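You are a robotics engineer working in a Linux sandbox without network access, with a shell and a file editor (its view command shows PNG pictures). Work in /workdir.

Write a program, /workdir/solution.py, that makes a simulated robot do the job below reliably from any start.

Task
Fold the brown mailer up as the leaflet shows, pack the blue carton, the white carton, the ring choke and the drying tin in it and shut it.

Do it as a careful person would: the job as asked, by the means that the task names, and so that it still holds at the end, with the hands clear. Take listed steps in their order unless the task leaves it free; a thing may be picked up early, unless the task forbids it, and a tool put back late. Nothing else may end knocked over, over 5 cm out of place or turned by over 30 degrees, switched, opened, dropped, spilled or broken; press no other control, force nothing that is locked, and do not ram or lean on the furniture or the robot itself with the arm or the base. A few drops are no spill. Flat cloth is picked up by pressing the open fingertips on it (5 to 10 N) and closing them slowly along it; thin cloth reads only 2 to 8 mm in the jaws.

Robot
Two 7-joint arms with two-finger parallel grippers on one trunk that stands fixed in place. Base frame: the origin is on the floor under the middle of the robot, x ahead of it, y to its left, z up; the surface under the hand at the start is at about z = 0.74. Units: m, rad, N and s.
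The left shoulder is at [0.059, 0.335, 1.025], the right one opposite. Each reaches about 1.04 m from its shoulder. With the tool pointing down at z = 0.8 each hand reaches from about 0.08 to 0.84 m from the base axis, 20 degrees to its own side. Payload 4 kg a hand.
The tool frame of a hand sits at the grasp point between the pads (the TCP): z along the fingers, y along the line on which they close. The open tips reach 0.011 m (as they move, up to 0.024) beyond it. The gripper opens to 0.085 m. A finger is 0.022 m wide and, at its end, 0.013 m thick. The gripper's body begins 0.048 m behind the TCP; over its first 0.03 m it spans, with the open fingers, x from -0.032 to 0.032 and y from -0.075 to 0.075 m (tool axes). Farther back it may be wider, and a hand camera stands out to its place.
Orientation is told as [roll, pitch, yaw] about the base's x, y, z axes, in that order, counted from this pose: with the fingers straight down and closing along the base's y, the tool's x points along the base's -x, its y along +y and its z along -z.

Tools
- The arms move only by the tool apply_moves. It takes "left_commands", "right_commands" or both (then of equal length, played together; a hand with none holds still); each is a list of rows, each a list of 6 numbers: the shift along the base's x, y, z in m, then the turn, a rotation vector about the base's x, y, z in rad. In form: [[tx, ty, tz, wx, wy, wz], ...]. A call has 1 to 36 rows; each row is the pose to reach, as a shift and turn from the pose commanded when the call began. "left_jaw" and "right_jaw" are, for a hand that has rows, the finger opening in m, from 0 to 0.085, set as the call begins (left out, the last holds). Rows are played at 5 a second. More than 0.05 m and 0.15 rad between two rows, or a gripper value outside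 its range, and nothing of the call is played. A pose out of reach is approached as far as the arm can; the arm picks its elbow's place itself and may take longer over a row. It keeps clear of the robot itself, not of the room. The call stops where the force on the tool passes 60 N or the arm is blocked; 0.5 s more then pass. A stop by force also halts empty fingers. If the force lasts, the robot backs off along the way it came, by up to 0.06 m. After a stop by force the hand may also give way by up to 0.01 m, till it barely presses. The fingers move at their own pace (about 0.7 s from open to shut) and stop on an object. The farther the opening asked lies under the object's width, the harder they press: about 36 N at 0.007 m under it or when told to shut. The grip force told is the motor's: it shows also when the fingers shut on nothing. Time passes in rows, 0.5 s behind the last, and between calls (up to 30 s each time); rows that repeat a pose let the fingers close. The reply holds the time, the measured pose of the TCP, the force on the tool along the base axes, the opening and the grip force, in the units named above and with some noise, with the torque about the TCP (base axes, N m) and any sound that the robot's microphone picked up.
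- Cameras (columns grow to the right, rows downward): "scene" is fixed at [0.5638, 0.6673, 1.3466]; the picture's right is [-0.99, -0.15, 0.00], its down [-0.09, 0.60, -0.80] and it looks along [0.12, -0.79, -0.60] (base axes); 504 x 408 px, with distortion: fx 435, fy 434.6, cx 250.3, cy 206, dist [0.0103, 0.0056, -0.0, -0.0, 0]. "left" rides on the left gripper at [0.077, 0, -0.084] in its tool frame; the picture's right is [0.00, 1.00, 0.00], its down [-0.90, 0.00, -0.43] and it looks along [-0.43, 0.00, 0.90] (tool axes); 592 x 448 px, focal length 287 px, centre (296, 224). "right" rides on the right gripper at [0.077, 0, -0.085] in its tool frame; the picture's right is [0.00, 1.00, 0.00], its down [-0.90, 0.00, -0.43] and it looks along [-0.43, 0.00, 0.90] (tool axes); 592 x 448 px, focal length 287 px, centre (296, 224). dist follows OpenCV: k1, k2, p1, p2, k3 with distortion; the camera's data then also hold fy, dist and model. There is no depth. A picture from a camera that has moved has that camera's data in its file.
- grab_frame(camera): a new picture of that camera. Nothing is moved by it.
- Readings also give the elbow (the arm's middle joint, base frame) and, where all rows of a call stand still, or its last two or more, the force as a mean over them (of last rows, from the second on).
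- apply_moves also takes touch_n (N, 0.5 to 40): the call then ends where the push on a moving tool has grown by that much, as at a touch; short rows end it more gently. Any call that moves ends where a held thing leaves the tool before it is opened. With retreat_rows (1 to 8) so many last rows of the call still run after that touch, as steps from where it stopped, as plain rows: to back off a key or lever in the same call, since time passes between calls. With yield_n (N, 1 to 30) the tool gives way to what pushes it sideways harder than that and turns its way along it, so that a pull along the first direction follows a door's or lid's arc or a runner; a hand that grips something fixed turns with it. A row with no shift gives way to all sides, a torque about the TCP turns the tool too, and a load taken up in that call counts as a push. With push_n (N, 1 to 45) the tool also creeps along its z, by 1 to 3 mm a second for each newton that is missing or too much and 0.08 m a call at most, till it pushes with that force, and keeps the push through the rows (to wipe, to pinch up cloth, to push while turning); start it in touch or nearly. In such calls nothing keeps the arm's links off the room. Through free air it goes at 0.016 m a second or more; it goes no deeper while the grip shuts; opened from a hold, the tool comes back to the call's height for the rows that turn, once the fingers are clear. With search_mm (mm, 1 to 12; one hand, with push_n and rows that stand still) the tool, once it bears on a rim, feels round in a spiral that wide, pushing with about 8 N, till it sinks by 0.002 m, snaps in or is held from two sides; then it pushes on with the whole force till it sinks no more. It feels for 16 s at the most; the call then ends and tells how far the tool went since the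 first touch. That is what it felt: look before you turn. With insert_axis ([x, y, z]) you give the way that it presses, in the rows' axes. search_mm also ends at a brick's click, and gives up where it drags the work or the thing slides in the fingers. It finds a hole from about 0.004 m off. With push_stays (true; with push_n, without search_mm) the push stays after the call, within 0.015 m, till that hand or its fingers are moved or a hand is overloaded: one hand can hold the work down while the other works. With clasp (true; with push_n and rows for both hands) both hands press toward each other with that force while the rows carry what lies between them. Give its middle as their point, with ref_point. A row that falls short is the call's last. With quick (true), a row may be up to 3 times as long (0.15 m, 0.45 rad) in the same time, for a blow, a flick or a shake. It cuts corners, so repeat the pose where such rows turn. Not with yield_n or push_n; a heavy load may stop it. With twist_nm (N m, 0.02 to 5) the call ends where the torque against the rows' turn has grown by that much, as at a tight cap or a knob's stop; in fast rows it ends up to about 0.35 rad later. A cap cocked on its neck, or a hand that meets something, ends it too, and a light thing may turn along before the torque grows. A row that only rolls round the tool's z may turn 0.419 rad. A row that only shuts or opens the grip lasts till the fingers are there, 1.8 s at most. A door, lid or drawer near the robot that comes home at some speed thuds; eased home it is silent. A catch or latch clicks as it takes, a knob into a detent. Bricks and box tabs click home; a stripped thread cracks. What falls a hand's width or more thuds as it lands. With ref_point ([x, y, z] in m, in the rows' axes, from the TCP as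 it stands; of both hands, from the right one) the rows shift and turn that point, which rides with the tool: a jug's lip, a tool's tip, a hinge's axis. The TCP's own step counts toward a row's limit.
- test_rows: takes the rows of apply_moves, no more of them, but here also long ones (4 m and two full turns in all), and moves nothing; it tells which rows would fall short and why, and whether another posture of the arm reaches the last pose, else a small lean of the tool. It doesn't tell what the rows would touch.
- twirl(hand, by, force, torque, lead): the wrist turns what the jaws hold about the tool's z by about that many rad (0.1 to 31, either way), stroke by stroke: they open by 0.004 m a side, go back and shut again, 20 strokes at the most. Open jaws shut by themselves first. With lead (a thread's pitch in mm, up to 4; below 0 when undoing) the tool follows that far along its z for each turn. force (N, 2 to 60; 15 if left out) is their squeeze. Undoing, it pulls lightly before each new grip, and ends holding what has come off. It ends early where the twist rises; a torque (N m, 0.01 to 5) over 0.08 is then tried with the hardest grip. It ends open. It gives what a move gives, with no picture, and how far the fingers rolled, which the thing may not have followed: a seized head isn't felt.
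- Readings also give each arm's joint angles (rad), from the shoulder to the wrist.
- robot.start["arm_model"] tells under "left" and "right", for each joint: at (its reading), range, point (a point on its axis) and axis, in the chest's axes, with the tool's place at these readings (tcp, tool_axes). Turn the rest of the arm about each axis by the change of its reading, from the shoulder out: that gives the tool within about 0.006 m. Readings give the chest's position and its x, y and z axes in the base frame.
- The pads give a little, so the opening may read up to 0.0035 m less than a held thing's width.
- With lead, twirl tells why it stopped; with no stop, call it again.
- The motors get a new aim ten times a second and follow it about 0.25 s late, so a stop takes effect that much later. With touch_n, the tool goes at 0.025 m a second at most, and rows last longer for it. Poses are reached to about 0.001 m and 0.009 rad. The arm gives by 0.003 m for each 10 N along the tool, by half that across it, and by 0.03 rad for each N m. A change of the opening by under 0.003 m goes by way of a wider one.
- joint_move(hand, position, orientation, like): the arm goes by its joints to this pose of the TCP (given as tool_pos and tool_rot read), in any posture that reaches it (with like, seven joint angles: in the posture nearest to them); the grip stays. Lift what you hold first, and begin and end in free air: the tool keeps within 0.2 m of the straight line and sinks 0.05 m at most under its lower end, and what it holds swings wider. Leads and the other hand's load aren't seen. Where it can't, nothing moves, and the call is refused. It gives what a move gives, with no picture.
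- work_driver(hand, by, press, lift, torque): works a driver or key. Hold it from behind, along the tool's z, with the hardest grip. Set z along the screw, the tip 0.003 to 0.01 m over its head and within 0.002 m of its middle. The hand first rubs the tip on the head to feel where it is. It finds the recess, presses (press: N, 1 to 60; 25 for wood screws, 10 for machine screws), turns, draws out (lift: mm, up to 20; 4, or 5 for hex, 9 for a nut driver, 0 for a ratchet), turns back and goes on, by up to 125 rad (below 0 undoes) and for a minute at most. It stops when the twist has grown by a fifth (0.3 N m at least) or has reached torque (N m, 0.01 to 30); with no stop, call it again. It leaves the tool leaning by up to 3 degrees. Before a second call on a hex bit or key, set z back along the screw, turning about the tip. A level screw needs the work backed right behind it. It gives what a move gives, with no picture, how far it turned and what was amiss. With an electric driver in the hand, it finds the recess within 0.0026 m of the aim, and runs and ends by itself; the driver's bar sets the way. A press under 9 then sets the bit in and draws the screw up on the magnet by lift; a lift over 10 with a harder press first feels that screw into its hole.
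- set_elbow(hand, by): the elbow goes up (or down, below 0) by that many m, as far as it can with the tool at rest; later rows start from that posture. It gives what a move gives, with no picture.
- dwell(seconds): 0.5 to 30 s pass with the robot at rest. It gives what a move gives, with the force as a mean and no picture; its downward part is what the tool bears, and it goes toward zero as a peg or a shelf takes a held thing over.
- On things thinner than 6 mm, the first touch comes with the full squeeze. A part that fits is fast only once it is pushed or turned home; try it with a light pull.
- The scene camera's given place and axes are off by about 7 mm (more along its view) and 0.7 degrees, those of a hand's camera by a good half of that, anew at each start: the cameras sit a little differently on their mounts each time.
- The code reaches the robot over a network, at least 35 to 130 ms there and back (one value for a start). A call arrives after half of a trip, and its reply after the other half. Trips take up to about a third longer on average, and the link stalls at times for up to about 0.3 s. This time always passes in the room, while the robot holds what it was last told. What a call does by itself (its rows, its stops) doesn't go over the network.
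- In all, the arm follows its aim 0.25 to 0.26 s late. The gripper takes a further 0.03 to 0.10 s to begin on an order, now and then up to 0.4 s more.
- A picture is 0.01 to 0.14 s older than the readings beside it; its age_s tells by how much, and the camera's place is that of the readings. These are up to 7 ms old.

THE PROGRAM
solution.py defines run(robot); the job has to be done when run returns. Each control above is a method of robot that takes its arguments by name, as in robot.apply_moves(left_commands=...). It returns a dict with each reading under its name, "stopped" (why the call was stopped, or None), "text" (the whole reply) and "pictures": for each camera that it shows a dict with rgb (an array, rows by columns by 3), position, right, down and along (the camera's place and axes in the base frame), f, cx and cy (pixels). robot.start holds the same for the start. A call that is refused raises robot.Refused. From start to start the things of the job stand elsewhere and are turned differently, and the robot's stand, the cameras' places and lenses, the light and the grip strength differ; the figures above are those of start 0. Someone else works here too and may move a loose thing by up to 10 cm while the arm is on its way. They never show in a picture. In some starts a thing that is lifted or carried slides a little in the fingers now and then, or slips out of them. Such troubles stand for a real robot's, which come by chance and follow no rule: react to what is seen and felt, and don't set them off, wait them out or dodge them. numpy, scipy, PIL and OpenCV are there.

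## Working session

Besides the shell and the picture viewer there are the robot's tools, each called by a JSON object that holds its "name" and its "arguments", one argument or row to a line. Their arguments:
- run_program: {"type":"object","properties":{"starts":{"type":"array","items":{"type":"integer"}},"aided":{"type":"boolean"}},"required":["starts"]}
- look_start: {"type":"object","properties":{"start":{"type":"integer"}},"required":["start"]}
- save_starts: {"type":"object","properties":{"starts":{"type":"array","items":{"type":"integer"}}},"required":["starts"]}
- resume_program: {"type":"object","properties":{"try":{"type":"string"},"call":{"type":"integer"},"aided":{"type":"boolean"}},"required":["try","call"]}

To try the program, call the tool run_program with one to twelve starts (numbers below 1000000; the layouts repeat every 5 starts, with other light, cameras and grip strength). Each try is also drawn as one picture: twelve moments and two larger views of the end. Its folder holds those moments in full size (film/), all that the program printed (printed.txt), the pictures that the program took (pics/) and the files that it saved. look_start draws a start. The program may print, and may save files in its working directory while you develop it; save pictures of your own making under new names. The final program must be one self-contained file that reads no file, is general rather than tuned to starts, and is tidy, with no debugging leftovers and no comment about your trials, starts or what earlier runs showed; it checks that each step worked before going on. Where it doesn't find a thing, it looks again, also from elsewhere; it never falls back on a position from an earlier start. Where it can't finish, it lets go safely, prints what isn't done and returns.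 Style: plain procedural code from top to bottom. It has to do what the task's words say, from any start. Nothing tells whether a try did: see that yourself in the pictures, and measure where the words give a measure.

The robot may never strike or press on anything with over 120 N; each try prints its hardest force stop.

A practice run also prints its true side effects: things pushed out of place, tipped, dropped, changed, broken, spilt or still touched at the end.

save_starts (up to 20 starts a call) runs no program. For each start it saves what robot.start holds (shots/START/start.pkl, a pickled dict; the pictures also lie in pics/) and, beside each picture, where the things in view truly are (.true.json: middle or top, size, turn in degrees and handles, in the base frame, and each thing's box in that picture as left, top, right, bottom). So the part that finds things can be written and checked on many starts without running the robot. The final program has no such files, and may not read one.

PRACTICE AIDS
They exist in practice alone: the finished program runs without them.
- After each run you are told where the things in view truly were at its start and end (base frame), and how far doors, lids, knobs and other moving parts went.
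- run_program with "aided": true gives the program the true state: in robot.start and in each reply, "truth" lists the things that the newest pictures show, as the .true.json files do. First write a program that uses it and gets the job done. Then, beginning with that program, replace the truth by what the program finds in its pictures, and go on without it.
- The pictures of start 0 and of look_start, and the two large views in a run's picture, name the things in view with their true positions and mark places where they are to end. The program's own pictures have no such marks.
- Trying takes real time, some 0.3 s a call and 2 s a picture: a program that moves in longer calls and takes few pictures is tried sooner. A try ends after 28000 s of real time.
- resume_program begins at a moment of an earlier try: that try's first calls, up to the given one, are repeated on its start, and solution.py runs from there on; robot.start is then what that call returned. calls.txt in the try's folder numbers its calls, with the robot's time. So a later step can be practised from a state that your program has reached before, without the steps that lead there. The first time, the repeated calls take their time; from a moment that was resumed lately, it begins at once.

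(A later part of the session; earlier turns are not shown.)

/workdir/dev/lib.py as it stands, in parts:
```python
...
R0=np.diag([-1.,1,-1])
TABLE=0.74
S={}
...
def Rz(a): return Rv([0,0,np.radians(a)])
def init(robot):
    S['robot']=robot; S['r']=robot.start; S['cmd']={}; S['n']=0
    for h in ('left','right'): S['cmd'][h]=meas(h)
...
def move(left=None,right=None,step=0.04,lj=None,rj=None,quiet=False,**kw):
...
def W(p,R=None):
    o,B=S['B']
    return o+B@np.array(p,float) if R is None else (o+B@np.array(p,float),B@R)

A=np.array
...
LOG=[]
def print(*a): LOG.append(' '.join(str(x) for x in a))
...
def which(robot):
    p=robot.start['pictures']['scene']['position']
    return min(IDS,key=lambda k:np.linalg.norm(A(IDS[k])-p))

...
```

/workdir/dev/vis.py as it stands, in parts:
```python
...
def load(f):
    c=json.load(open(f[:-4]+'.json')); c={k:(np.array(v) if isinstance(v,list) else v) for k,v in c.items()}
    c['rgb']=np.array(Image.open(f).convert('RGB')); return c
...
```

View /workdir/start0/pics/000_scene.png

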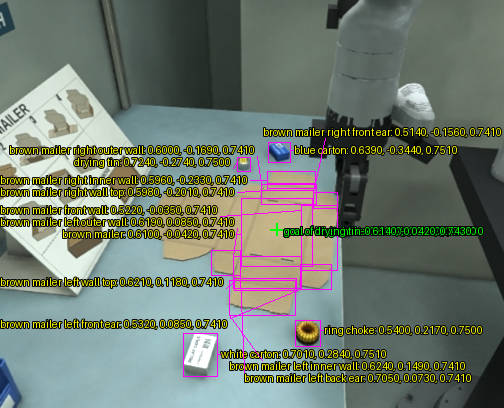

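```bash
cd /workdir; cat dev/e6.py; cat dev/kin.py; cat dev/vis.py; cat dev/mont.py; ls runs pics; cat shots/0/pics/000_scene.true.json | head -c 5000
```

```text
def main(robot):
    init(robot); S['truth']=robot.start['truth']; refit(); angles(); v=0.055
    S['cmd']['right']=meas('right')
    I=Ry(-40); T=lambda u,z: tip(A([u,v,z])+(I@R0)[:,0]*0.011,I)
    def P(th,r=0.04):
        t=np.radians(th); return T(-0.059-r*np.cos(t)-0.003*np.sin(t),0.003+r*np.sin(t)-0.003*np.cos(t))
    def cyc(th,hold):
        move(left=[P(a) for a in range(60,th,15)]+[P(th)]*3,step=0.02); angles(th)
        if hold: robot.dwell(seconds=hold); still('left'); angles('held')
        move(left=[P(a) for a in range(th,55,-20)]+[P(55)],step=0.02,quiet=True); angles('free')
    cyc(140,0); cyc(140,0); cyc(140,20); cyc(165,0); cyc(180,0)
    move(left=[P(a) for a in range(60,180,15)]+[T(-0.02,0.0)]*4,step=0.02); angles('flat'); pic('scene')
    move(left=[P(a) for a in range(180,55,-20)]+[P(55)],step=0.02,quiet=True); angles('free')
    robot.dwell(seconds=10); still('left'); angles('10s')
import numpy as np, pickle
from scipy.spatial.transform import Rotation as Rot
R0=np.diag([-1.,1,-1])
def rot(rpy): return Rot.from_euler('xyz',rpy).as_matrix()@R0
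ST=pickle.load(open('/workdir/shots/0/start.pkl','rb'))
AM=ST['arm_model']; CH=np.array([0,0,1.0246])
def rv(a,t):
    K=np.array([[0,-a[2],a[1]],[a[2],0,-a[0]],[-a[1],a[0],0]]); return np.eye(3)+np.sin(t)*K+(1-np.cos(t))*K@K
def fk(h,q,full=False):
    m=AM[h]; R=np.eye(3); t=np.zeros(3); P=[];A=[]
    for i in range(7):
        a=np.array(m['axis'][i]);a/=np.linalg.norm(a);p=np.array(m['point'][i])
        P.append(R@p+t+CH);A.append(R@a)
        Ri=rv(a,q[i]-m['at'][i]); t=t+R@(p-Ri@p); R=R@Ri
    p=R@np.array(m['tcp'])+t+CH; Rt=R@np.array(m['tool_axes']).T
    return (p,Rt,np.array(P),np.array(A)) if full else (p,Rt)
def ik(h,p,R,q0,it=100):
    q=np.array(q0,float); lim=np.array(AM[h]['range'])
    for k in range(it):
        pp,RR,P,A=fk(h,q,True)
        e=np.r_[p-pp,0.3*Rot.from_matrix(R@RR.T).as_rotvec()]
        if np.linalg.norm(e)<2e-4: break
        J=np.vstack([np.cross(A,pp-P).T,0.3*A.T])
        free=np.ones(7)
        for _ in range(3):
            Jf=J*free
            dq=Jf.T@np.linalg.solve(Jf@Jf.T+1e-4*np.eye(6),e)
            bad=((q>=lim[:,1]-1e-6)&(dq>0))|((q<=lim[:,0]+1e-6)&(dq<0))
            if not bad.any(): break
            free[bad]=0
        s=np.abs(dq).max(); dq*=min(1,0.2/(s+1e-9))
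        q=np.clip(q+dq,lim[:,0],lim[:,1])
    return q,np.linalg.norm(e)
if __name__=='__main__':
    for h in AM:
        p,R,P,A=fk(h,np.zeros(7),True); print(h,p.round(4),R.round(2),P.round(4),A.round(2))
    print(fk('left',[0.44, 1.182, -0.55, 0.035, 0.703, 1.588, 2.71]))
    for pitch in (0,-0.3,-0.6,-0.9,-1.2):
      for z in (0.765,0.85,0.95):
        q=AM['left']['at']; 
        for x in np.arange(0.5,1.2,0.01):
            q,e=ik('left',np.array([x,0,z]),rot([0,pitch,0]),q)
            if e>1e-3: print(pitch,z,x-0.01); break
import numpy as np, json, cv2
from PIL import Image
def load(f):
    c=json.load(open(f[:-4]+'.json')); c={k:(np.array(v) if isinstance(v,list) else v) for k,v in c.items()}
    c['rgb']=np.array(Image.open(f).convert('RGB')); return c
def proj(c,P):
    d=np.asarray(P)-c['position']; z=d@c['along']; x=d@c['right']/z; y=d@c['down']/z
    if 'dist' in c:
        r=x*x+y*y; k=1+c['dist'][0]*r+c['dist'][1]*r*r; x=x*k;y=y*k
    return np.stack([c['cx']+c['f']*x,c['cy']+c.get('fy',c['f'])*y],-1)
def hit(c,u,v,z):
    d=c['along']+(u-c['cx'])/c['f']*c['right']+(v-c['cy'])/c.get('fy',c['f'])*c['down']
    return c['position']+d*(z-c['position'][2])/d[2]
def rect(c,o,yaw,ur,vr,res,z):
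    u=np.arange(ur[1],ur[0],-res); v=np.arange(vr[1],vr[0],-res)
    U,V=np.meshgrid(u,v,indexing='ij'); cs,sn=np.cos(yaw),np.sin(yaw)
    P=np.stack([o[0]+cs*U-sn*V,o[1]+sn*U+cs*V,np.full_like(U,z)],-1)
    q=proj(c,P).astype(np.float32)-0.5
    return cv2.remap(c['rgb'],q[...,0],q[...,1],cv2.INTER_CUBIC)
import sys
from PIL import Image, ImageDraw
def mont(files,out,cols=3,scale=1.0,rot=True):
    ims=[]
    for f in files:
        im=Image.open(f).convert('RGB')
        if rot and ('left' in f.split('/')[-1] or 'right' in f.split('/')[-1]): im=im.rotate(180)
        if scale!=1: im=im.resize((int(im.width*scale),int(im.height*scale)),Image.LANCZOS)
        ImageDraw.Draw(im).text((3,3),f.split('/')[-1],fill=(255,0,255)); ims.append(im)
    w=max(i.width for i in ims);h=max(i.height for i in ims)
    o=Image.new('RGB',(w*min(cols,len(ims)),h*((len(ims)+cols-1)//cols)))
    for k,i in enumerate(ims): o.paste(i,(k%cols*w,k//cols*h))
    o.save(out)
if __name__=='__main__':
    mont(sys.argv[3:],'/workdir/pics/a.png',int(sys.argv[1]),float(sys.argv[2]))
pics:
a.png
b.png
m0.png
m1.png

runs:
002_start0
003_start0
004_start0
005_start0
006_start0
007_start0
007_start10
007_start15
007_start5
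008_start0
008_start10
009_start10
010_start10
{"time_s": 0.0, "things": [{"name": "brown mailer", "centre": [0.61, -0.042, 0.741], "size": [0.196, 0.118, 0.003], "yaw": -94.0, "tilt": 0, "foot_top_z": [0.74, 0.743], "box": [241, 198, 312, 266]}, {"name": "blue carton", "centre": [0.639, -0.344, 0.751], "size": [0.056, 0.036, 0.022], "yaw": -59.0, "tilt": 0, "foot_top_z": [0.74, 0.762], "box": [268, 142, 290, 162]}, {"name": "brown mailer inside", "top": [0.614, -0.042, 0.743], "size": [0.152, 0.091], "yaw": -94.0}, {"name": "white carton", "centre": [0.701, 0.284, 0.751], "size": [0.056, 0.036, 0.022], "yaw": -94.0, "tilt": 0, "foot_top_z": [0.74, 0.762], "box": [183, 333, 217, 376]}, {"name": "ring choke", "centre": [0.54, 0.217, 0.75], "size": [0.04, 0.04, 0.02], "yaw": -106.0, "tilt": 0, "foot_top_z": [0.74, 0.76], "box": [295, 320, 320, 346]}, {"name": "drying tin", "centre": [0.724, -0.274, 0.75], "size": [0.034, 0.034, 0.02], "yaw": -81.0, "tilt": 0, "foot_top_z": [0.74, 0.76], "box": [237, 157, 250, 171]}, {"name": "brown mailer left front ear", "centre": [0.532, 0.085, 0.741], "handles": [[0.537, 0.106, 0.741]], "moves": "turns", "axis": [1.0, -0.07, 0.0], "pivot": [0.528, 0.059, 0.741], "now": -0.0, "shut_open": [90.0, 0.0], "box": [300, 264, 331, 289]}, {"name": "brown mailer left inner wall", "centre": [0.624, 0.149, 0.741], "handles": [[0.625, 0.17, 0.741]], "moves": "turns", "axis": [1.0, -0.07, 0.0], "pivot": [0.621, 0.121, 0.741], "now": 0.0, "shut_open": [90.0, 0.0], "box": [229, 280, 295, 315]}, {"name": "brown mailer left wall top", "centre": [0.621, 0.118, 0.741], "moves": "turns", "axis": [1.0, -0.07, 0.0], "pivot": [0.621, 0.114, 0.741], "now": 0.0, "shut_open": [90.0, 0.0], "box": [234, 278, 296, 290]}, {"name": "brown mailer left outer wall", "centre":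 [0.619, 0.085, 0.741], "moves": "turns", "axis": [1.0, -0.07, 0.0], "pivot": [0.617, 0.056, 0.741], "now": -0.0, "shut_open": [90.0, 0.0], "box": [233, 256, 301, 288]}, {"name": "brown mailer right front ear", "centre": [0.514, -0.156, 0.741], "handles": [[0.517, -0.177, 0.741]], "moves": "turns", "axis": [-1.0, 0.07, 0.0], "pivot": [0.514, -0.13, 0.741], "now": -0.0, "shut_open": [90.0, 0.0], "box": [313, 192, 337, 208]}, {"name": "brown mailer right inner wall", "centre": [0.596, -0.233, 0.741], "handles": [[0.594, -0.254, 0.741]], "moves": "turns", "axis": [-1.0, 0.07, 0.0], "pivot": [0.598, -0.204, 0.741], "now": 0.0, "shut_open": [90.0, 0.0], "box": [267, 171, 315, 188]}, {"name": "brown mailer right wall top", "centre": [0.598, -0.201, 0.741], "moves": "turns", "axis": [-1.0, 0.07, 0.0], "pivot": [0.598, -0.198, 0.741], "now": 0.0, "shut_open": [90.0, 0.0], "box": [267, 183, 314, 190]}, {"name": "brown mailer right outer wall", "centre": [0.6, -0.169, 0.741], "moves": "turns", "axis": [-1.0, 0.07, 0.0], "pivot": [0.602, -0.14, 0.741], "now": -0.0, "shut_open": [90.0, 0.0], "box": [261, 184, 316, 204]}, {"name": "brown mailer front wall", "centre": [0.522, -0.035, 0.741], "moves": "turns", "axis": [0.07, 1.0, 0.0], "pivot": [0.551, -0.037, 0.741], "now": 0.0, "shut_open": [90.0, 0.0], "box": [301, 205, 337, 270]}, {"name": "brown mailer left back ear", "centre": [0.705, 0.073, 0.741], "handles": [[0.702, 0.094, 0.741]], "moves": "turns", "axis": [1.0, -0.07, 0.0], "pivot": [0.705, 0.046, 0.741], "now": 0.0, "shut_open": [90.0, 0.0], "box": [211, 250, 240, 275]}]}
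```

```bash
cd /workdir; ls runs/010_start10 runs/010_start10/*; cat runs/010_start10/printed.txt | head -60
```

```text
runs/010_start10/calls.txt
runs/010_start10/film.png
runs/010_start10/printed.txt
runs/010_start10/solution.py

runs/010_start10:
calls.txt
film
film.png
pics
printed.txt
solution.py

runs/010_start10/film:
00_0s.png
01_11s.png
02_17s.png
03_30s.png
04_35s.png
05_46s.png
06_58s.png
07_66s.png
08_91s.png
09_103s.png
10_106s.png
11_120s.png

runs/010_start10/pics:
039_scene.json
039_scene.png
057_scene.json
057_scene.png
     ANG FW=70 ([0.588, -0.033, 0.741], -100.0, 0)
[1] t=62.1 l: tip=[-38.9, 55.6, 25.2] err=[-0.1, 0.6, 1.3] F=[-4.53, 0.85, 2.42] w=0.0002  
    140 ANG FW=135 ([0.588, -0.033, 0.741], -100.0, 0)
    free ANG FW=74 ([0.588, -0.033, 0.741], -100.0, 0)
[3] t=66.3 l: tip=[-39.0, 55.4, 25.2] err=[-0.2, 0.4, 1.3] F=[-3.63, 1.43, 1.73] w=0.0002  
    140 ANG FW=135 ([0.588, -0.033, 0.741], -100.0, 0)
    free ANG FW=76 ([0.588, -0.033, 0.741], -100.0, 0)
[5] t=70.4 l: tip=[-38.6, 55.7, 25.7] err=[0.2, 0.7, 1.8] F=[-3.24, 0.16, 1.97] w=0.0002  
    140 ANG FW=135 ([0.588, -0.033, 0.741], -100.0, 0)
[6] t=92.1 l: tip=[-38.4, 55.8, 25.7] err=[0.4, 0.7, 1.8] F=[-2.68, 0.25, 1.76] w=0.0002  
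    held ANG FW=135 ([0.588, -0.033, 0.741], -100.0, 0)
    free ANG FW=80 ([0.588, -0.033, 0.741], -100.0, 0)
[8] t=96.2 l: tip=[-34.5, 56.1, 24.2] err=[-4.9, 1.9, 14.8] F=[-1.0, 0.5, 2.2] w=0.0002 stopped in row 9 (right hand): the force on the tool passed its limit at 60 N (the readings are from after the 
    165 ANG FW=128 ([0.598, -0.034, 0.741], -102.0, 0)
    free ANG FW=80 ([0.6, -0.033, 0.741], -102.0, 0)
[10] t=101.0 l: tip=[-28.2, 53.3, 13.4] err=[-1.2, -1.3, 14.3] F=[-9.1, 3.66, 23.43] w=0.0002  
    180 ANG FW=139 LFE=-9 RFE=-9 ([0.603, -0.033, 0.741], -104.0, 0)
    free ANG FW=81 ([0.604, -0.033, 0.741], -105.0, 0)
[12] t=106.1 l: tip=[-27.2, 53.2, 9.0] err=[0.5, -1.7, 15.7] F=[-8.37, 3.41, 25.33] w=0.0002  
    flat ANG FW=138 LFE=-7 RFE=-7 ([0.608, -0.033, 0.741], -106.0, 0)
    free ANG FW=82 ([0.609, -0.032, 0.741], -107.0, 0)
[15] t=120.1 l: tip=[-94.7, 54.4, 25.4] err=[-1.8, -0.2, -1.5] F=[0.01, 0.13, 0.08] w=0.0002  
    10s ANG FW=82 ([0.609, -0.032, 0.741], -107.0, 0)
                                                                                                                                                                                                                                                                                                                                                                                                                                                                                                                                                                                                                                                                                                                                                                                                                                                                                                                                                                                                                                                                                                                                                                                                                                                                                                                                                                                                                                                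                                                                                                                                                                                                                                                                                                                                                                                                                                                                                                                                                                                                                                                                                                                                                                                                                                                                                                                                                                                                                                                                                                                                                    .
```

View /workdir/runs/010_start10/film.png

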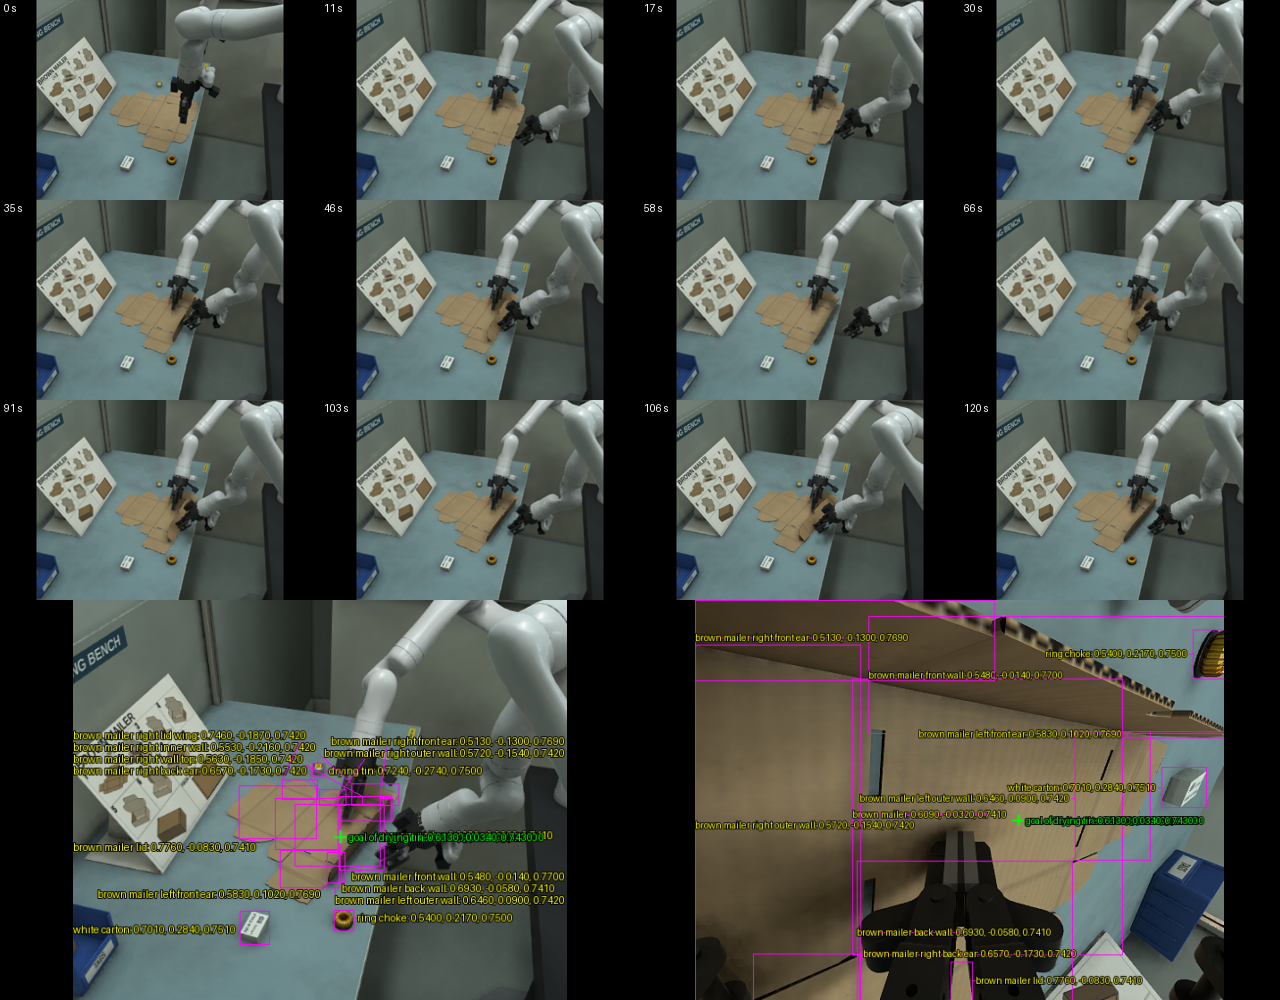

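```bash
cd /workdir; cat dev/e5.py; cat runs/009_start10/calls.txt | cut -c1-150; ls runs/002_start0/pics runs/003_start0/pics
```

```text
def main(robot):
    init(robot); k=which(robot); print('start',k)
    S['B']=(A([0.61,-0.042,TABLE]),Rz(-4.15))
    RR=Rx(35); v=0.055
    move(right=[tip([0.02,-0.05,0.1],RR),tip([0.02,-0.03,0.015],RR),tip([0.019,-0.03,0.003],RR)],rj=0,quiet=True)
    move(right=[tip([-0.03,-0.03,0.003],RR)],step=0.01); angles(); refit()
    move(right=[tip([0.02,-0.03,0.02],RR),tip([0.025,-0.045,0.015],RR),tip([0.021,-0.046,-0.008],RR)]); still('right'); angles(); refit()
    I=Ry(-40); T=lambda u,z: tip(A([u,v,z])+(I@R0)[:,0]*0.011,I)
    move(left=[T(-0.17,0.15),T(-0.15,-0.025)],lj=0,quiet=True); move(left=[T(-0.112,-0.025)]); pic('scene')
    def P(th,r=0.04):
        t=np.radians(th); return T(-0.059-r*np.cos(t)-0.003*np.sin(t),0.003+r*np.sin(t)-0.003*np.cos(t))
    for u,z in ((-0.11,-0.005),(-0.11,0.002),(-0.108,0.008),(-0.105,0.014)):
        move(left=[T(u,z)]*4,step=0.01); angles()
    move(left=[T(-0.125,0.005)]*2,quiet=True); angles('free')
    move(left=[T(-0.125,-0.02),T(-0.11,-0.02),T(-0.11,0.005)],quiet=True)
    last=20
    for th in (45,60,90,110,130,150):
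        move(left=[P(a) for a in range(last,th,10)]+[P(th)]*4,step=0.01); angles(th)
        last=max(10,th-90)
        move(left=[P(a) for a in range(th,last,-15)]+[P(last)],step=0.02,quiet=True); angles('free')
        if ang('FW')<last+3: print('still on finger?')
    move(left=T(-0.14,0.03)); angles('away'); robot.dwell(seconds=8); still('left'); angles('8s'); pic('scene')
1 2.6 s apply_moves
2 4.1 s apply_moves
3 5.3 s apply_moves
4 6.5 s apply_moves
5 10.2 s apply_moves
6 10.9 s apply_moves
7 11.0 s grab_frame
8 12.8 s apply_moves
9 14.1 s apply_moves
10 15.5 s apply_moves
11 16.9 s apply_moves
12 18.0 s apply_moves
13 19.9 s apply_moves
14 22.1 s apply_moves
15 23.4 s apply_moves
16 25.8 s apply_moves
17 27.4 s apply_moves
18 30.3 s apply_moves
19 32.3 s apply_moves
20 35.7 s apply_moves
21 37.8 s apply_moves
22 41.4 s apply_moves
23 44.1 s apply_moves
24 47.7 s apply_moves
25 49.7 s apply_moves
26 50.6 s apply_moves
27 59.2 s dwell
28 60.4 s apply_moves
29 60.4 s grab_frame
runs/002_start0/pics:
000_left.json
000_left.png
000_right.json
000_right.png
000_scene.json
000_scene.png
003_left.json
003_left.png
006_left.json
006_left.png
008_left.json
008_left.png
010_left.json
010_left.png
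012_left.json
012_left.png
014_left.json
014_left.png
016_left.json
016_left.png
019_left.json
019_left.png
021_left.json
021_left.png
023_left.json
023_left.png
025_left.json
025_left.png
027_left.json
027_left.png

runs/003_start0/pics:
000_left.json
000_left.png
000_right.json
000_right.png
000_scene.json
000_scene.png
003_left.json
003_left.png
006_left.json
006_left.png
008_left.json
008_left.png
010_left.json
010_left.png
014_left.json
014_left.png
016_left.json
016_left.png
018_left.json
018_left.png
020_left.json
020_left.png
025_right.json
025_right.png
027_right.json
027_right.png
030_right.json
030_right.png
031_left.json
031_left.png
033_right.json
033_right.png
035_right.json
035_right.png
036_scene.json
036_scene.png
```

```bash
cd /workdir; cat > dev/e7.py <<'EOF'
def main(robot):
    init(robot); k=which(robot); print('start',k)
    S['B']=(A([0,0,TABLE]),np.eye(3))
    w,yaw={0:(0,90),5:(0.045,90),10:(0.085,90),15:(0,0)}[k]
    R=Rz(yaw)@R0; y=0.36
    P=lambda x,z:W(A([x,y,z]),R)
    move(left=[P(0.40,0.15),P(0.38,0.05)],lj=w,quiet=True)
    last=0.45 if w==0 else 0.46-w/2-0.015
    out=[]
    for d in (-15,-5,5,15,22,29,36,43,50,60,70,85):
        z=-d/1000
        if w>0.01 and d<-6: continue
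        move(left=[P(last-0.018,S['cmd']['left'][0][2]-TABLE),P(last-0.018,z)],quiet=True)
        n=len(LOG); move(left=P(last+0.03,z),step=0.002,touch_n=5,quiet=True); del LOG[n:]
        r=S['r']; last=r['left_tool_pos'][0]
        out.append(f"d={d} x={last*1000:.1f} z={(r['left_tool_pos'][2]-TABLE)*1000:.1f} F={np.round(r['left_force']).tolist()}")
    print('w',w,'yaw',yaw); print('\n'.join(out))
    move(left=P(0.36,z),quiet=True); move(left=P(0.36,0.1),quiet=True)
    move(left=[P(0.53,0.1),P(0.53,0.035)],quiet=True); move(left=P(0.53,0.0),step=0.002,touch_n=5)
    print(S['r']['left_tool_pos'])
EOF
cat dev/mk.sh; dev/mk.sh dev/e7.py
python3 - <<'EOF'
import json,numpy as np
for k in range(5):
    T={}
    for c in ('scene','left','right'):
        for t in json.load(open(f'/workdir/shots/{k}/pics/000_{c}.true.json'))['things']:
            if 'centre' in t and 'now' not in t: T[t['name']]=t
    print(k,[(n,t['centre'],t['yaw']) for n,t in T.items()])
EOF
```

```text
#!/bin/bash
cat /workdir/dev/lib.py "$@" > /workdir/solution.py
python3 -m py_compile /workdir/solution.py
0 [('brown mailer', [0.61, -0.042, 0.741], -94.0), ('blue carton', [0.639, -0.344, 0.751], -59.0), ('white carton', [0.701, 0.284, 0.751], -94.0), ('ring choke', [0.54, 0.217, 0.75], -106.0), ('drying tin', [0.724, -0.274, 0.75], -81.0)]
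1 [('brown mailer', [0.608, -0.044, 0.741], -81.0), ('blue carton', [0.581, -0.362, 0.751], -110.0), ('white carton', [0.77, 0.188, 0.751], -76.0), ('ring choke', [0.559, 0.285, 0.75], -83.0), ('drying tin', [0.793, -0.295, 0.75], -68.0)]
2 [('brown mailer', [0.602, 0.003, 0.741], -96.0), ('blue carton', [0.609, -0.319, 0.751], -85.0), ('white carton', [0.649, 0.289, 0.751], -58.0), ('ring choke', [0.727, 0.217, 0.75], -57.0), ('drying tin', [0.731, -0.298, 0.75], -84.0)]
3 [('brown mailer', [0.608, 0.032, 0.741], -82.0), ('blue carton', [0.524, -0.219, 0.751], -78.0), ('white carton', [0.835, 0.248, 0.751], -58.0), ('ring choke', [0.612, 0.37, 0.75], -106.0), ('drying tin', [0.772, -0.231, 0.75], -69.0)]
4 [('brown mailer', [0.623, -0.051, 0.741], -75.0), ('blue carton', [0.657, -0.328, 0.751], -86.0), ('white carton', [0.665, 0.294, 0.751], -85.0), ('ring choke', [0.595, 0.332, 0.75], -82.0), ('drying tin', [0.754, -0.322, 0.75], -123.0)]
```

{"name": "run_program", "arguments": {
  "starts": [0,5,10,15],
  "aided": true
}}

```text
start 0: the program ran to its end; ended at 59 s after 29 calls; force stops 0; side effects: none; picture: runs/011_start0/film.png
truly, at the start (base frame, m): brown mailer middle [0.61, -0.042, 0.741], turned -94.0 degrees; blue carton middle [0.639, -0.344, 0.751], turned -59.0 degrees; brown mailer inside top [0.614, -0.042, 0.743], turned -94.0 degrees; white carton middle [0.701, 0.284, 0.751], turned -94.0 degrees; ring choke middle [0.54, 0.217, 0.75], turned -106.0 degrees; drying tin middle [0.724, -0.274, 0.75], turned -81.0 degrees; brown mailer left front ear middle [0.532, 0.085, 0.741], turned to -0.0 degrees (shut 90.0, open 0.0); brown mailer left inner wall middle [0.624, 0.149, 0.741], turned to 0.0 degrees (shut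 90.0, open 0.0); brown mailer left wall top middle [0.621, 0.118, 0.741], turned to 0.0 degrees (shut 90.0, open 0.0); brown mailer left outer wall middle [0.619, 0.085, 0.741], turned to -0.0 degrees (shut 90.0, open 0.0); brown mailer right front ear middle [0.514, -0.156, 0.741], turned to -0.0 degrees (shut 90.0, open 0.0); brown mailer right inner wall middle [0.596, -0.233, 0.741], turned to 0.0 degrees (shut 90.0, open 0.0); brown mailer right wall top middle [0.598, -0.201, 0.741], turned to 0.0 degrees (shut 90.0, open 0.0); brown mailer right outer wall middle [0.6, -0.169, 0.741], turned to -0.0 degrees (shut 90.0, open 0.0); brown mailer front wall middle [0.522, -0.035, 0.741], turned to 0.0 degrees (shut 90.0, open 0.0); brown mailer left back ear middle [0.705, 0.073, 0.741], turned to 0.0 degrees (shut 90.0, open 0.0)
truly, at the end (base frame, m): brown mailer middle [0.61, -0.042, 0.741], turned -94.0 degrees; blue carton middle [0.639, -0.344, 0.751], turned -59.0 degrees; brown mailer inside top [0.614, -0.042, 0.743], turned -94.0 degrees; white carton middle [0.701, 0.284, 0.751], turned -94.0 degrees; ring choke middle [0.54, 0.217, 0.75], turned -106.0 degrees; drying tin middle [0.724, -0.274, 0.75], turned -81.0 degrees; brown mailer left inner wall middle [0.624, 0.149, 0.741], turned to 0.0 degrees (shut 90.0, open 0.0); brown mailer left wall top middle [0.621, 0.118, 0.741], turned to 0.0 degrees (shut 90.0, open 0.0); brown mailer left front ear middle [0.532, 0.085, 0.741], turned to -0.0 degrees (shut 90.0, open 0.0); brown mailer right front ear middle [0.514, -0.156, 0.741], turned to -0.0 degrees (shut 90.0, open 0.0); brown mailer left outer wall middle [0.619, 0.085, 0.741], turned to -0.0 degrees (shut 90.0, open 0.0); brown mailer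 right inner wall middle [0.596, -0.233, 0.741], turned to 0.0 degrees (shut 90.0, open 0.0); brown mailer right wall top middle [0.598, -0.201, 0.741], turned to 0.0 degrees (shut 90.0, open 0.0); brown mailer right outer wall middle [0.6, -0.169, 0.741], turned to -0.0 degrees (shut 90.0, open 0.0); brown mailer front wall middle [0.522, -0.035, 0.741], turned to 0.0 degrees (shut 90.0, open 0.0); brown mailer left back ear middle [0.705, 0.073, 0.741], turned to 0.0 degrees (shut 90.0, open 0.0)
truly, parts that move: brown mailer left front ear turns from 90 (shut) to 0 (open) degrees: -0 at the start, -0 to -0 on the way, -0 at the end; brown mailer left inner wall turns from 90 (shut) to 0 (open) degrees: 0 at the start, 0 to 0 on the way, 0 at the end; brown mailer left wall top turns from 90 (shut) to 0 (open) degrees: 0 at the start, 0 to 0 on the way, 0 at the end; brown mailer left outer wall turns from 90 (shut) to 0 (open) degrees: -0 at the start, -0 to -0 on the way, -0 at the end; brown mailer right front ear turns from 90 (shut) to 0 (open) degrees: -0 at the start, -0 to -0 on the way, -0 at the end; brown mailer right inner wall turns from 90 (shut) to 0 (open) degrees: 0 at the start, 0 to 0 on the way, 0 at the end; brown mailer right wall top turns from 90 (shut) to 0 (open) degrees: 0 at the start, 0 to 0 on the way, 0 at the end; brown mailer right outer wall turns from 90 (shut) to 0 (open) degrees: -0 at the start, -0 to -0 on the way, -0 at the end
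                                                                                                                                                                                                                                                                                                                                                                                                                                                                                                                                                                                                                                                                                                                                                                                                                                                                                                                                                                                                                                                                                                                                                                                                                                                                                                                                                                                                                                                                                                                                                                                                                                                                                                                                                                                                                                                                                                                                                                                                                                                                                                                                                                                                                                                                                                                                                                                                                                                                                                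                                                                                                  .

start 5: the program ran to its end; ended at 56 s after 27 calls; force stops 0; side effects: none; picture: runs/011_start5/film.png
truly, at the start (base frame, m): brown mailer middle [0.61, -0.042, 0.741], turned -94.0 degrees; blue carton middle [0.639, -0.344, 0.751], turned -59.0 degrees; brown mailer inside top [0.614, -0.042, 0.743], turned -94.0 degrees; white carton middle [0.701, 0.284, 0.751], turned -94.0 degrees; ring choke middle [0.54, 0.217, 0.75], turned -106.0 degrees; drying tin middle [0.724, -0.274, 0.75], turned -81.0 degrees; brown mailer left front ear middle [0.532, 0.085, 0.741], turned to -0.0 degrees (shut 90.0, open 0.0); brown mailer left inner wall middle [0.624, 0.149, 0.741], turned to 0.0 degrees (shut 90.0, open 0.0); brown mailer left wall top middle [0.621, 0.118, 0.741], turned to 0.0 degrees (shut 90.0, open 0.0); brown mailer right front ear middle [0.514, -0.156, 0.741], turned to -0.0 degrees (shut 90.0, open 0.0); brown mailer left outer wall middle [0.619, 0.085, 0.741], turned to -0.0 degrees (shut 90.0, open 0.0); brown mailer right inner wall middle [0.596, -0.233, 0.741], turned to 0.0 degrees (shut 90.0, open 0.0); brown mailer right wall top middle [0.598, -0.201, 0.741], turned to 0.0 degrees (shut 90.0, open 0.0); brown mailer right outer wall middle [0.6, -0.169, 0.741], turned to -0.0 degrees (shut 90.0, open 0.0); brown mailer front wall middle [0.522, -0.035, 0.741], turned to 0.0 degrees (shut 90.0, open 0.0); brown mailer left back ear middle [0.705, 0.073, 0.741], turned to 0.0 degrees (shut 90.0, open 0.0)
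truly, at the end (base frame, m): brown mailer middle [0.61, -0.042, 0.741], turned -94.0 degrees; blue carton middle [0.639, -0.344, 0.751], turned -59.0 degrees; brown mailer inside top [0.614, -0.042, 0.743], turned -94.0 degrees; white carton middle [0.701, 0.284, 0.751], turned -94.0 degrees; ring choke middle [0.54, 0.217, 0.75], turned -106.0 degrees; drying tin middle [0.724, -0.274, 0.75], turned -81.0 degrees; brown mailer left inner wall middle [0.624, 0.149, 0.741], turned to 0.0 degrees (shut 90.0, open 0.0); brown mailer left wall top middle [0.621, 0.118, 0.741], turned to 0.0 degrees (shut 90.0, open 0.0); brown mailer left front ear middle [0.532, 0.085, 0.741], turned to -0.0 degrees (shut 90.0, open 0.0); brown mailer left outer wall middle [0.619, 0.085, 0.741], turned to -0.0 degrees (shut 90.0, open 0.0); brown mailer right front ear middle [0.514, -0.156, 0.741], turned to -0.0 degrees (shut 90.0, open 0.0); brown mailer right inner wall middle [0.596, -0.233, 0.741], turned to 0.0 degrees (shut 90.0, open 0.0); brown mailer right wall top middle [0.598, -0.201, 0.741], turned to 0.0 degrees (shut 90.0, open 0.0); brown mailer right outer wall middle [0.6, -0.169, 0.741], turned to -0.0 degrees (shut 90.0, open 0.0); brown mailer left back ear middle [0.705, 0.073, 0.741], turned to 0.0 degrees (shut 90.0, open 0.0); brown mailer front wall middle [0.522, -0.035, 0.741], turned to 0.0 degrees (shut 90.0, open 0.0)
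truly, parts that move: brown mailer left front ear turns from 90 (shut) to 0 (open) degrees: -0 at the start, -0 to -0 on the way, -0 at the end; brown mailer left inner wall turns from 90 (shut) to 0 (open) degrees: 0 at the start, 0 to 0 on the way, 0 at the end; brown mailer left wall top turns from 90 (shut) to 0 (open) degrees: 0 at the start, 0 to 0 on the way, 0 at the end; brown mailer right front ear turns from 90 (shut) to 0 (open) degrees: -0 at the start, -0 to -0 on the way, -0 at the end; brown mailer left outer wall turns from 90 (shut) to 0 (open) degrees: -0 at the start, -0 to -0 on the way, -0 at the end; brown mailer right inner wall turns from 90 (shut) to 0 (open) degrees: 0 at the start, 0 to 0 on the way, 0 at the end; brown mailer right wall top turns from 90 (shut) to 0 (open) degrees: 0 at the start, 0 to 0 on the way, 0 at the end; brown mailer right outer wall turns from 90 (shut) to 0 (open) degrees: -0 at the start, -0 to -0 on the way, -0 at the end
                                                                                                                                                                                                                                                                                                                                                                                                                                                                                                                                                                                                                                                                                                                                                                                                                                                                                                                                                                                                                                                                                                                                                                                                                                                                                                                                                                                                                                                           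                                                                                                                                                                                                                                                                                                                                                                                                                                                                                                                                                                                                                                                                                                                                                                                                                                                                                                                                                                                                                                                                                                                                       .

start 10: the program ran to its end; ended at 57 s after 27 calls; force stops 0; side effects: none; picture: runs/011_start10/film.png
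truly, at the start (base frame, m): brown mailer middle [0.61, -0.042, 0.741], turned -94.0 degrees; blue carton middle [0.639, -0.344, 0.751], turned -59.0 degrees; brown mailer inside top [0.614, -0.042, 0.743], turned -94.0 degrees; white carton middle [0.701, 0.284, 0.751], turned -94.0 degrees; ring choke middle [0.54, 0.217, 0.75], turned -106.0 degrees; drying tin middle [0.724, -0.274, 0.75], turned -81.0 degrees; brown mailer right front ear middle [0.514, -0.156, 0.741], turned to -0.0 degrees (shut 90.0, open 0.0); brown mailer right wall top middle [0.598, -0.201, 0.741], turned to 0.0 degrees (shut 90.0, open 0.0); brown mailer right inner wall middle [0.596, -0.233, 0.741], turned to 0.0 degrees (shut 90.0, open 0.0); brown mailer right outer wall middle [0.6, -0.169, 0.741], turned to -0.0 degrees (shut 90.0, open 0.0); brown mailer left front ear middle [0.532, 0.085, 0.741], turned to -0.0 degrees (shut 90.0, open 0.0); brown mailer left inner wall middle [0.624, 0.149, 0.741], turned to 0.0 degrees (shut 90.0, open 0.0); brown mailer front wall middle [0.522, -0.035, 0.741], turned to 0.0 degrees (shut 90.0, open 0.0); brown mailer left wall top middle [0.621, 0.118, 0.741], turned to 0.0 degrees (shut 90.0, open 0.0); brown mailer right back ear middle [0.687, -0.169, 0.741], turned to 0.0 degrees (shut 90.0, open 0.0); brown mailer left outer wall middle [0.619, 0.085, 0.741], turned to -0.0 degrees (shut 90.0, open 0.0)
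truly, at the end (base frame, m): brown mailer middle [0.61, -0.042, 0.741], turned -94.0 degrees; blue carton middle [0.639, -0.344, 0.751], turned -59.0 degrees; brown mailer inside top [0.614, -0.042, 0.743], turned -94.0 degrees; white carton middle [0.701, 0.284, 0.751], turned -94.0 degrees; ring choke middle [0.54, 0.217, 0.75], turned -106.0 degrees; drying tin middle [0.724, -0.274, 0.75], turned -81.0 degrees; brown mailer left inner wall middle [0.624, 0.149, 0.741], turned to 0.0 degrees (shut 90.0, open 0.0); brown mailer right front ear middle [0.514, -0.156, 0.741], turned to -0.0 degrees (shut 90.0, open 0.0); brown mailer left wall top middle [0.621, 0.118, 0.741], turned to 0.0 degrees (shut 90.0, open 0.0); brown mailer right wall top middle [0.598, -0.201, 0.741], turned to 0.0 degrees (shut 90.0, open 0.0); brown mailer right inner wall middle [0.596, -0.233, 0.741], turned to 0.0 degrees (shut 90.0, open 0.0); brown mailer right outer wall middle [0.6, -0.169, 0.741], turned to -0.0 degrees (shut 90.0, open 0.0); brown mailer left front ear middle [0.532, 0.085, 0.741], turned to -0.0 degrees (shut 90.0, open 0.0); brown mailer left outer wall middle [0.619, 0.085, 0.741], turned to -0.0 degrees (shut 90.0, open 0.0); brown mailer front wall middle [0.522, -0.035, 0.741], turned to 0.0 degrees (shut 90.0, open 0.0); brown mailer right back ear middle [0.687, -0.169, 0.741], turned to 0.0 degrees (shut 90.0, open 0.0)
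truly, parts that move: brown mailer right front ear turns from 90 (shut) to 0 (open) degrees: -0 at the start, -0 to -0 on the way, -0 at the end; brown mailer right wall top turns from 90 (shut) to 0 (open) degrees: 0 at the start, 0 to 0 on the way, 0 at the end; brown mailer right inner wall turns from 90 (shut) to 0 (open) degrees: 0 at the start, 0 to 0 on the way, 0 at the end; brown mailer right outer wall turns from 90 (shut) to 0 (open) degrees: -0 at the start, -0 to -0 on the way, -0 at the end; brown mailer left front ear turns from 90 (shut) to 0 (open) degrees: -0 at the start, -0 to -0 on the way, -0 at the end; brown mailer left inner wall turns from 90 (shut) to 0 (open) degrees: 0 at the start, 0 to 0 on the way, 0 at the end; brown mailer front wall turns from 90 (shut) to 0 (open) degrees: 0 at the start, 0 to 0 on the way, 0 at the end; brown mailer left wall top turns from 90 (shut) to 0 (open) degrees: 0 at the start, 0 to 0 on the way, 0 at the end
                                                                                                                                                                                                                                                                                                                                                                                                                                                                                                                                                                                                                                                                                                                                                                                                                                                                                                                                                                                                                                                                                                                                                                                                                                                                                                                                                                                                                                                                    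                                                                                                                                                                                                                                                                                                                                                                                                                                                                                                                                                                                                                                                                                                                                                                                                                                                                                                                                                                                                                                                                                                                              .

start 15: the program ran to its end; ended at 59 s after 29 calls; force stops 0; side effects: none; picture: runs/011_start15/film.png
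truly, at the start (base frame, m): brown mailer middle [0.61, -0.042, 0.741], turned -94.0 degrees; blue carton middle [0.639, -0.344, 0.751], turned -59.0 degrees; brown mailer inside top [0.614, -0.042, 0.743], turned -94.0 degrees; white carton middle [0.701, 0.284, 0.751], turned -94.0 degrees; ring choke middle [0.54, 0.217, 0.75], turned -106.0 degrees; drying tin middle [0.724, -0.274, 0.75], turned -81.0 degrees; brown mailer left front ear middle [0.532, 0.085, 0.741], turned to -0.0 degrees (shut 90.0, open 0.0); brown mailer left inner wall middle [0.624, 0.149, 0.741], turned to 0.0 degrees (shut 90.0, open 0.0); brown mailer left wall top middle [0.621, 0.118, 0.741], turned to 0.0 degrees (shut 90.0, open 0.0); brown mailer left outer wall middle [0.619, 0.085, 0.741], turned to -0.0 degrees (shut 90.0, open 0.0); brown mailer right front ear middle [0.514, -0.156, 0.741], turned to -0.0 degrees (shut 90.0, open 0.0); brown mailer right inner wall middle [0.596, -0.233, 0.741], turned to 0.0 degrees (shut 90.0, open 0.0); brown mailer front wall middle [0.522, -0.035, 0.741], turned to 0.0 degrees (shut 90.0, open 0.0); brown mailer right wall top middle [0.598, -0.201, 0.741], turned to 0.0 degrees (shut 90.0, open 0.0); brown mailer left back ear middle [0.705, 0.073, 0.741], turned to 0.0 degrees (shut 90.0, open 0.0); brown mailer right outer wall middle [0.6, -0.169, 0.741], turned to -0.0 degrees (shut 90.0, open 0.0)
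truly, at the end (base frame, m): brown mailer middle [0.61, -0.042, 0.741], turned -94.0 degrees; blue carton middle [0.639, -0.344, 0.751], turned -59.0 degrees; brown mailer inside top [0.614, -0.042, 0.743], turned -94.0 degrees; white carton middle [0.701, 0.284, 0.751], turned -94.0 degrees; ring choke middle [0.54, 0.217, 0.75], turned -106.0 degrees; drying tin middle [0.724, -0.274, 0.75], turned -81.0 degrees; brown mailer left inner wall middle [0.624, 0.149, 0.741], turned to 0.0 degrees (shut 90.0, open 0.0); brown mailer left wall top middle [0.621, 0.118, 0.741], turned to 0.0 degrees (shut 90.0, open 0.0); brown mailer left front ear middle [0.532, 0.085, 0.741], turned to -0.0 degrees (shut 90.0, open 0.0); brown mailer left outer wall middle [0.619, 0.085, 0.741], turned to -0.0 degrees (shut 90.0, open 0.0); brown mailer left back ear middle [0.705, 0.073, 0.741], turned to 0.0 degrees (shut 90.0, open 0.0); brown mailer right front ear middle [0.514, -0.156, 0.741], turned to -0.0 degrees (shut 90.0, open 0.0); brown mailer right inner wall middle [0.596, -0.233, 0.741], turned to 0.0 degrees (shut 90.0, open 0.0); brown mailer right wall top middle [0.598, -0.201, 0.741], turned to 0.0 degrees (shut 90.0, open 0.0); brown mailer right outer wall middle [0.6, -0.169, 0.741], turned to -0.0 degrees (shut 90.0, open 0.0); brown mailer front wall middle [0.522, -0.035, 0.741], turned to 0.0 degrees (shut 90.0, open 0.0)
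truly, parts that move: brown mailer left front ear turns from 90 (shut) to 0 (open) degrees: -0 at the start, -0 to -0 on the way, -0 at the end; brown mailer left inner wall turns from 90 (shut) to 0 (open) degrees: 0 at the start, 0 to 0 on the way, 0 at the end; brown mailer left wall top turns from 90 (shut) to 0 (open) degrees: 0 at the start, 0 to 0 on the way, 0 at the end; brown mailer left outer wall turns from 90 (shut) to 0 (open) degrees: -0 at the start, -0 to -0 on the way, -0 at the end; brown mailer right front ear turns from 90 (shut) to 0 (open) degrees: -0 at the start, -0 to -0 on the way, -0 at the end; brown mailer right inner wall turns from 90 (shut) to 0 (open) degrees: 0 at the start, 0 to 0 on the way, 0 at the end; brown mailer front wall turns from 90 (shut) to 0 (open) degrees: 0 at the start, 0 to 0 on the way, 0 at the end; brown mailer right wall top turns from 90 (shut) to 0 (open) degrees: 0 at the start, 0 to 0 on the way, 0 at the end
                                                                                                                                                                                                                                                                                                                                                                                                                                                                                                                                                                                                                                                                                                                                                                                                                                                                                                                                                                                                                                                                                                                                                                                                                                                                                                                                                                                                                                                                     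                                                                                                                                                                                                                                                                                                                                                                                                                                                                                                                                                                                                                                                                                                                                                                                                                                                                                                                                                                                                                                                                                                                             .
```

```bash
cd /workdir; for s in 0 5 10 15; do cut -c1-200 runs/011_start$s/printed.txt | grep -v '^ *\.$'; done
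```

```text
start 0
w 0 yaw 90
d=-15 x=468.5 z=14.7 F=[-1.0, -0.0, 1.0]
d=-5 x=466.2 z=5.9 F=[-2.0, 1.0, 0.0]
d=5 x=447.1 z=-4.3 F=[-0.0, -0.0, 2.0]
d=15 x=444.4 z=-16.2 F=[-0.0, 0.0, 1.0]
d=22 x=443.4 z=-22.6 F=[0.0, 1.0, -0.0]
d=29 x=442.9 z=-28.3 F=[0.0, 1.0, -0.0]
d=36 x=442.1 z=-36.3 F=[-1.0, -0.0, 0.0]
d=43 x=441.0 z=-42.8 F=[-0.0, 1.0, 0.0]
d=50 x=440.7 z=-49.4 F=[-1.0, -0.0, 0.0]
d=60 x=439.1 z=-60.8 F=[-1.0, -0.0, 0.0]
d=70 x=438.6 z=-69.0 F=[-0.0, 1.0, 1.0]
d=85 x=438.6 z=-85.8 F=[-1.0, -1.0, 1.0]
[29] t=58.9 l: tip=[530.2, 360.2, 0.0] err=[0.2, 0.2, 24.0] F=[-0.4, -0.3, 0.3] w=0.0 stopped in row 8 (left hand): the force on the tool changed by as much as was asked; the commanded pose now li 
[0.5302, 0.3602, 0.764]
                                                                                                                                                                                                        
start 5
w 0.045 yaw 90
d=-5 x=443.6 z=5.5 F=[-1.0, -1.0, -0.0]
d=5 x=442.2 z=-5.0 F=[-1.0, -1.0, 1.0]
d=15 x=427.3 z=-14.7 F=[-0.0, 0.0, -1.0]
d=22 x=418.9 z=-22.6 F=[-1.0, 0.0, 0.0]
d=29 x=419.0 z=-29.2 F=[-1.0, 1.0, 0.0]
d=36 x=418.9 z=-35.4 F=[-1.0, 0.0, -1.0]
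d=43 x=418.9 z=-43.4 F=[-2.0, 0.0, -0.0]
d=50 x=419.3 z=-50.4 F=[-0.0, 0.0, -0.0]
d=60 x=422.4 z=-60.4 F=[-0.0, -0.0, -1.0]
d=70 x=424.8 z=-69.4 F=[-1.0, -0.0, 1.0]
d=85 x=430.2 z=-85.9 F=[0.0, 0.0, -1.0]
[27] t=56.1 l: tip=[530.1, 359.8, -2.3] err=[0.1, -0.2, 21.7] F=[-0.3, -0.9, 1.0] w=0.0449 stopped in row 10 (left hand): the force on the tool changed by as much as was asked; the commanded pose now 
[0.5301, 0.3598, 0.7617]
                                                                                                                                                                                                        
start 10
w 0.085 yaw 90
d=-5 x=430.3 z=4.7 F=[-3.0, 1.0, -0.0]
d=5 x=424.8 z=-4.3 F=[-2.0, -1.0, 1.0]
d=15 x=422.6 z=-15.1 F=[-2.0, 0.0, -1.0]
d=22 x=422.8 z=-22.5 F=[-2.0, -1.0, 0.0]
d=29 x=422.4 z=-29.1 F=[-1.0, -0.0, -0.0]
d=36 x=407.4 z=-35.3 F=[-0.0, 1.0, -0.0]
d=43 x=400.1 z=-43.0 F=[-1.0, -0.0, 0.0]
d=50 x=400.2 z=-50.3 F=[-1.0, 0.0, -0.0]
d=60 x=399.9 z=-59.3 F=[-1.0, 0.0, 0.0]
d=70 x=400.7 z=-71.6 F=[-1.0, 0.0, -1.0]
d=85 x=412.3 z=-86.0 F=[-1.0, 0.0, -1.0]
[27] t=57.1 l: tip=[530.3, 359.1, -13.3] err=[0.3, -0.9, 10.7] F=[-0.2, 0.9, 0.6] w=0.085 stopped in row 16 (left hand): the force on the tool changed by as much as was asked; the commanded pose now l
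[0.5303, 0.3591, 0.7507]
                                                                                                                                                                                                        
start 15
w 0 yaw 0
d=-15 x=469.1 z=15.1 F=[0.0, -0.0, -1.0]
d=-5 x=469.2 z=4.7 F=[-0.0, -0.0, 0.0]
d=5 x=469.1 z=-4.5 F=[-1.0, 0.0, -0.0]
d=15 x=462.8 z=-15.2 F=[0.0, -0.0, 1.0]
d=22 x=459.9 z=-21.9 F=[0.0, 0.0, -0.0]
d=29 x=460.3 z=-28.8 F=[-1.0, -0.0, 0.0]
d=36 x=460.3 z=-35.5 F=[1.0, 0.0, -0.0]
d=43 x=460.1 z=-43.9 F=[1.0, 1.0, 0.0]
d=50 x=460.1 z=-50.1 F=[1.0, -0.0, -1.0]
d=60 x=460.2 z=-59.5 F=[-1.0, -0.0, 0.0]
d=70 x=460.3 z=-70.1 F=[-1.0, 0.0, -0.0]
d=85 x=447.4 z=-83.8 F=[-1.0, 1.0, 2.0]
[29] t=58.7 l: tip=[528.4, 359.0, 0.0] err=[-1.3, -1.1, 24.0] F=[-1.2, 0.1, 0.7] w=0.0 stopped in row 7 (left hand): the force on the tool changed by as much as was asked; the commanded pose now li 
[0.5287, 0.3589, 0.764]
                                                                                                                                                                                                        
```

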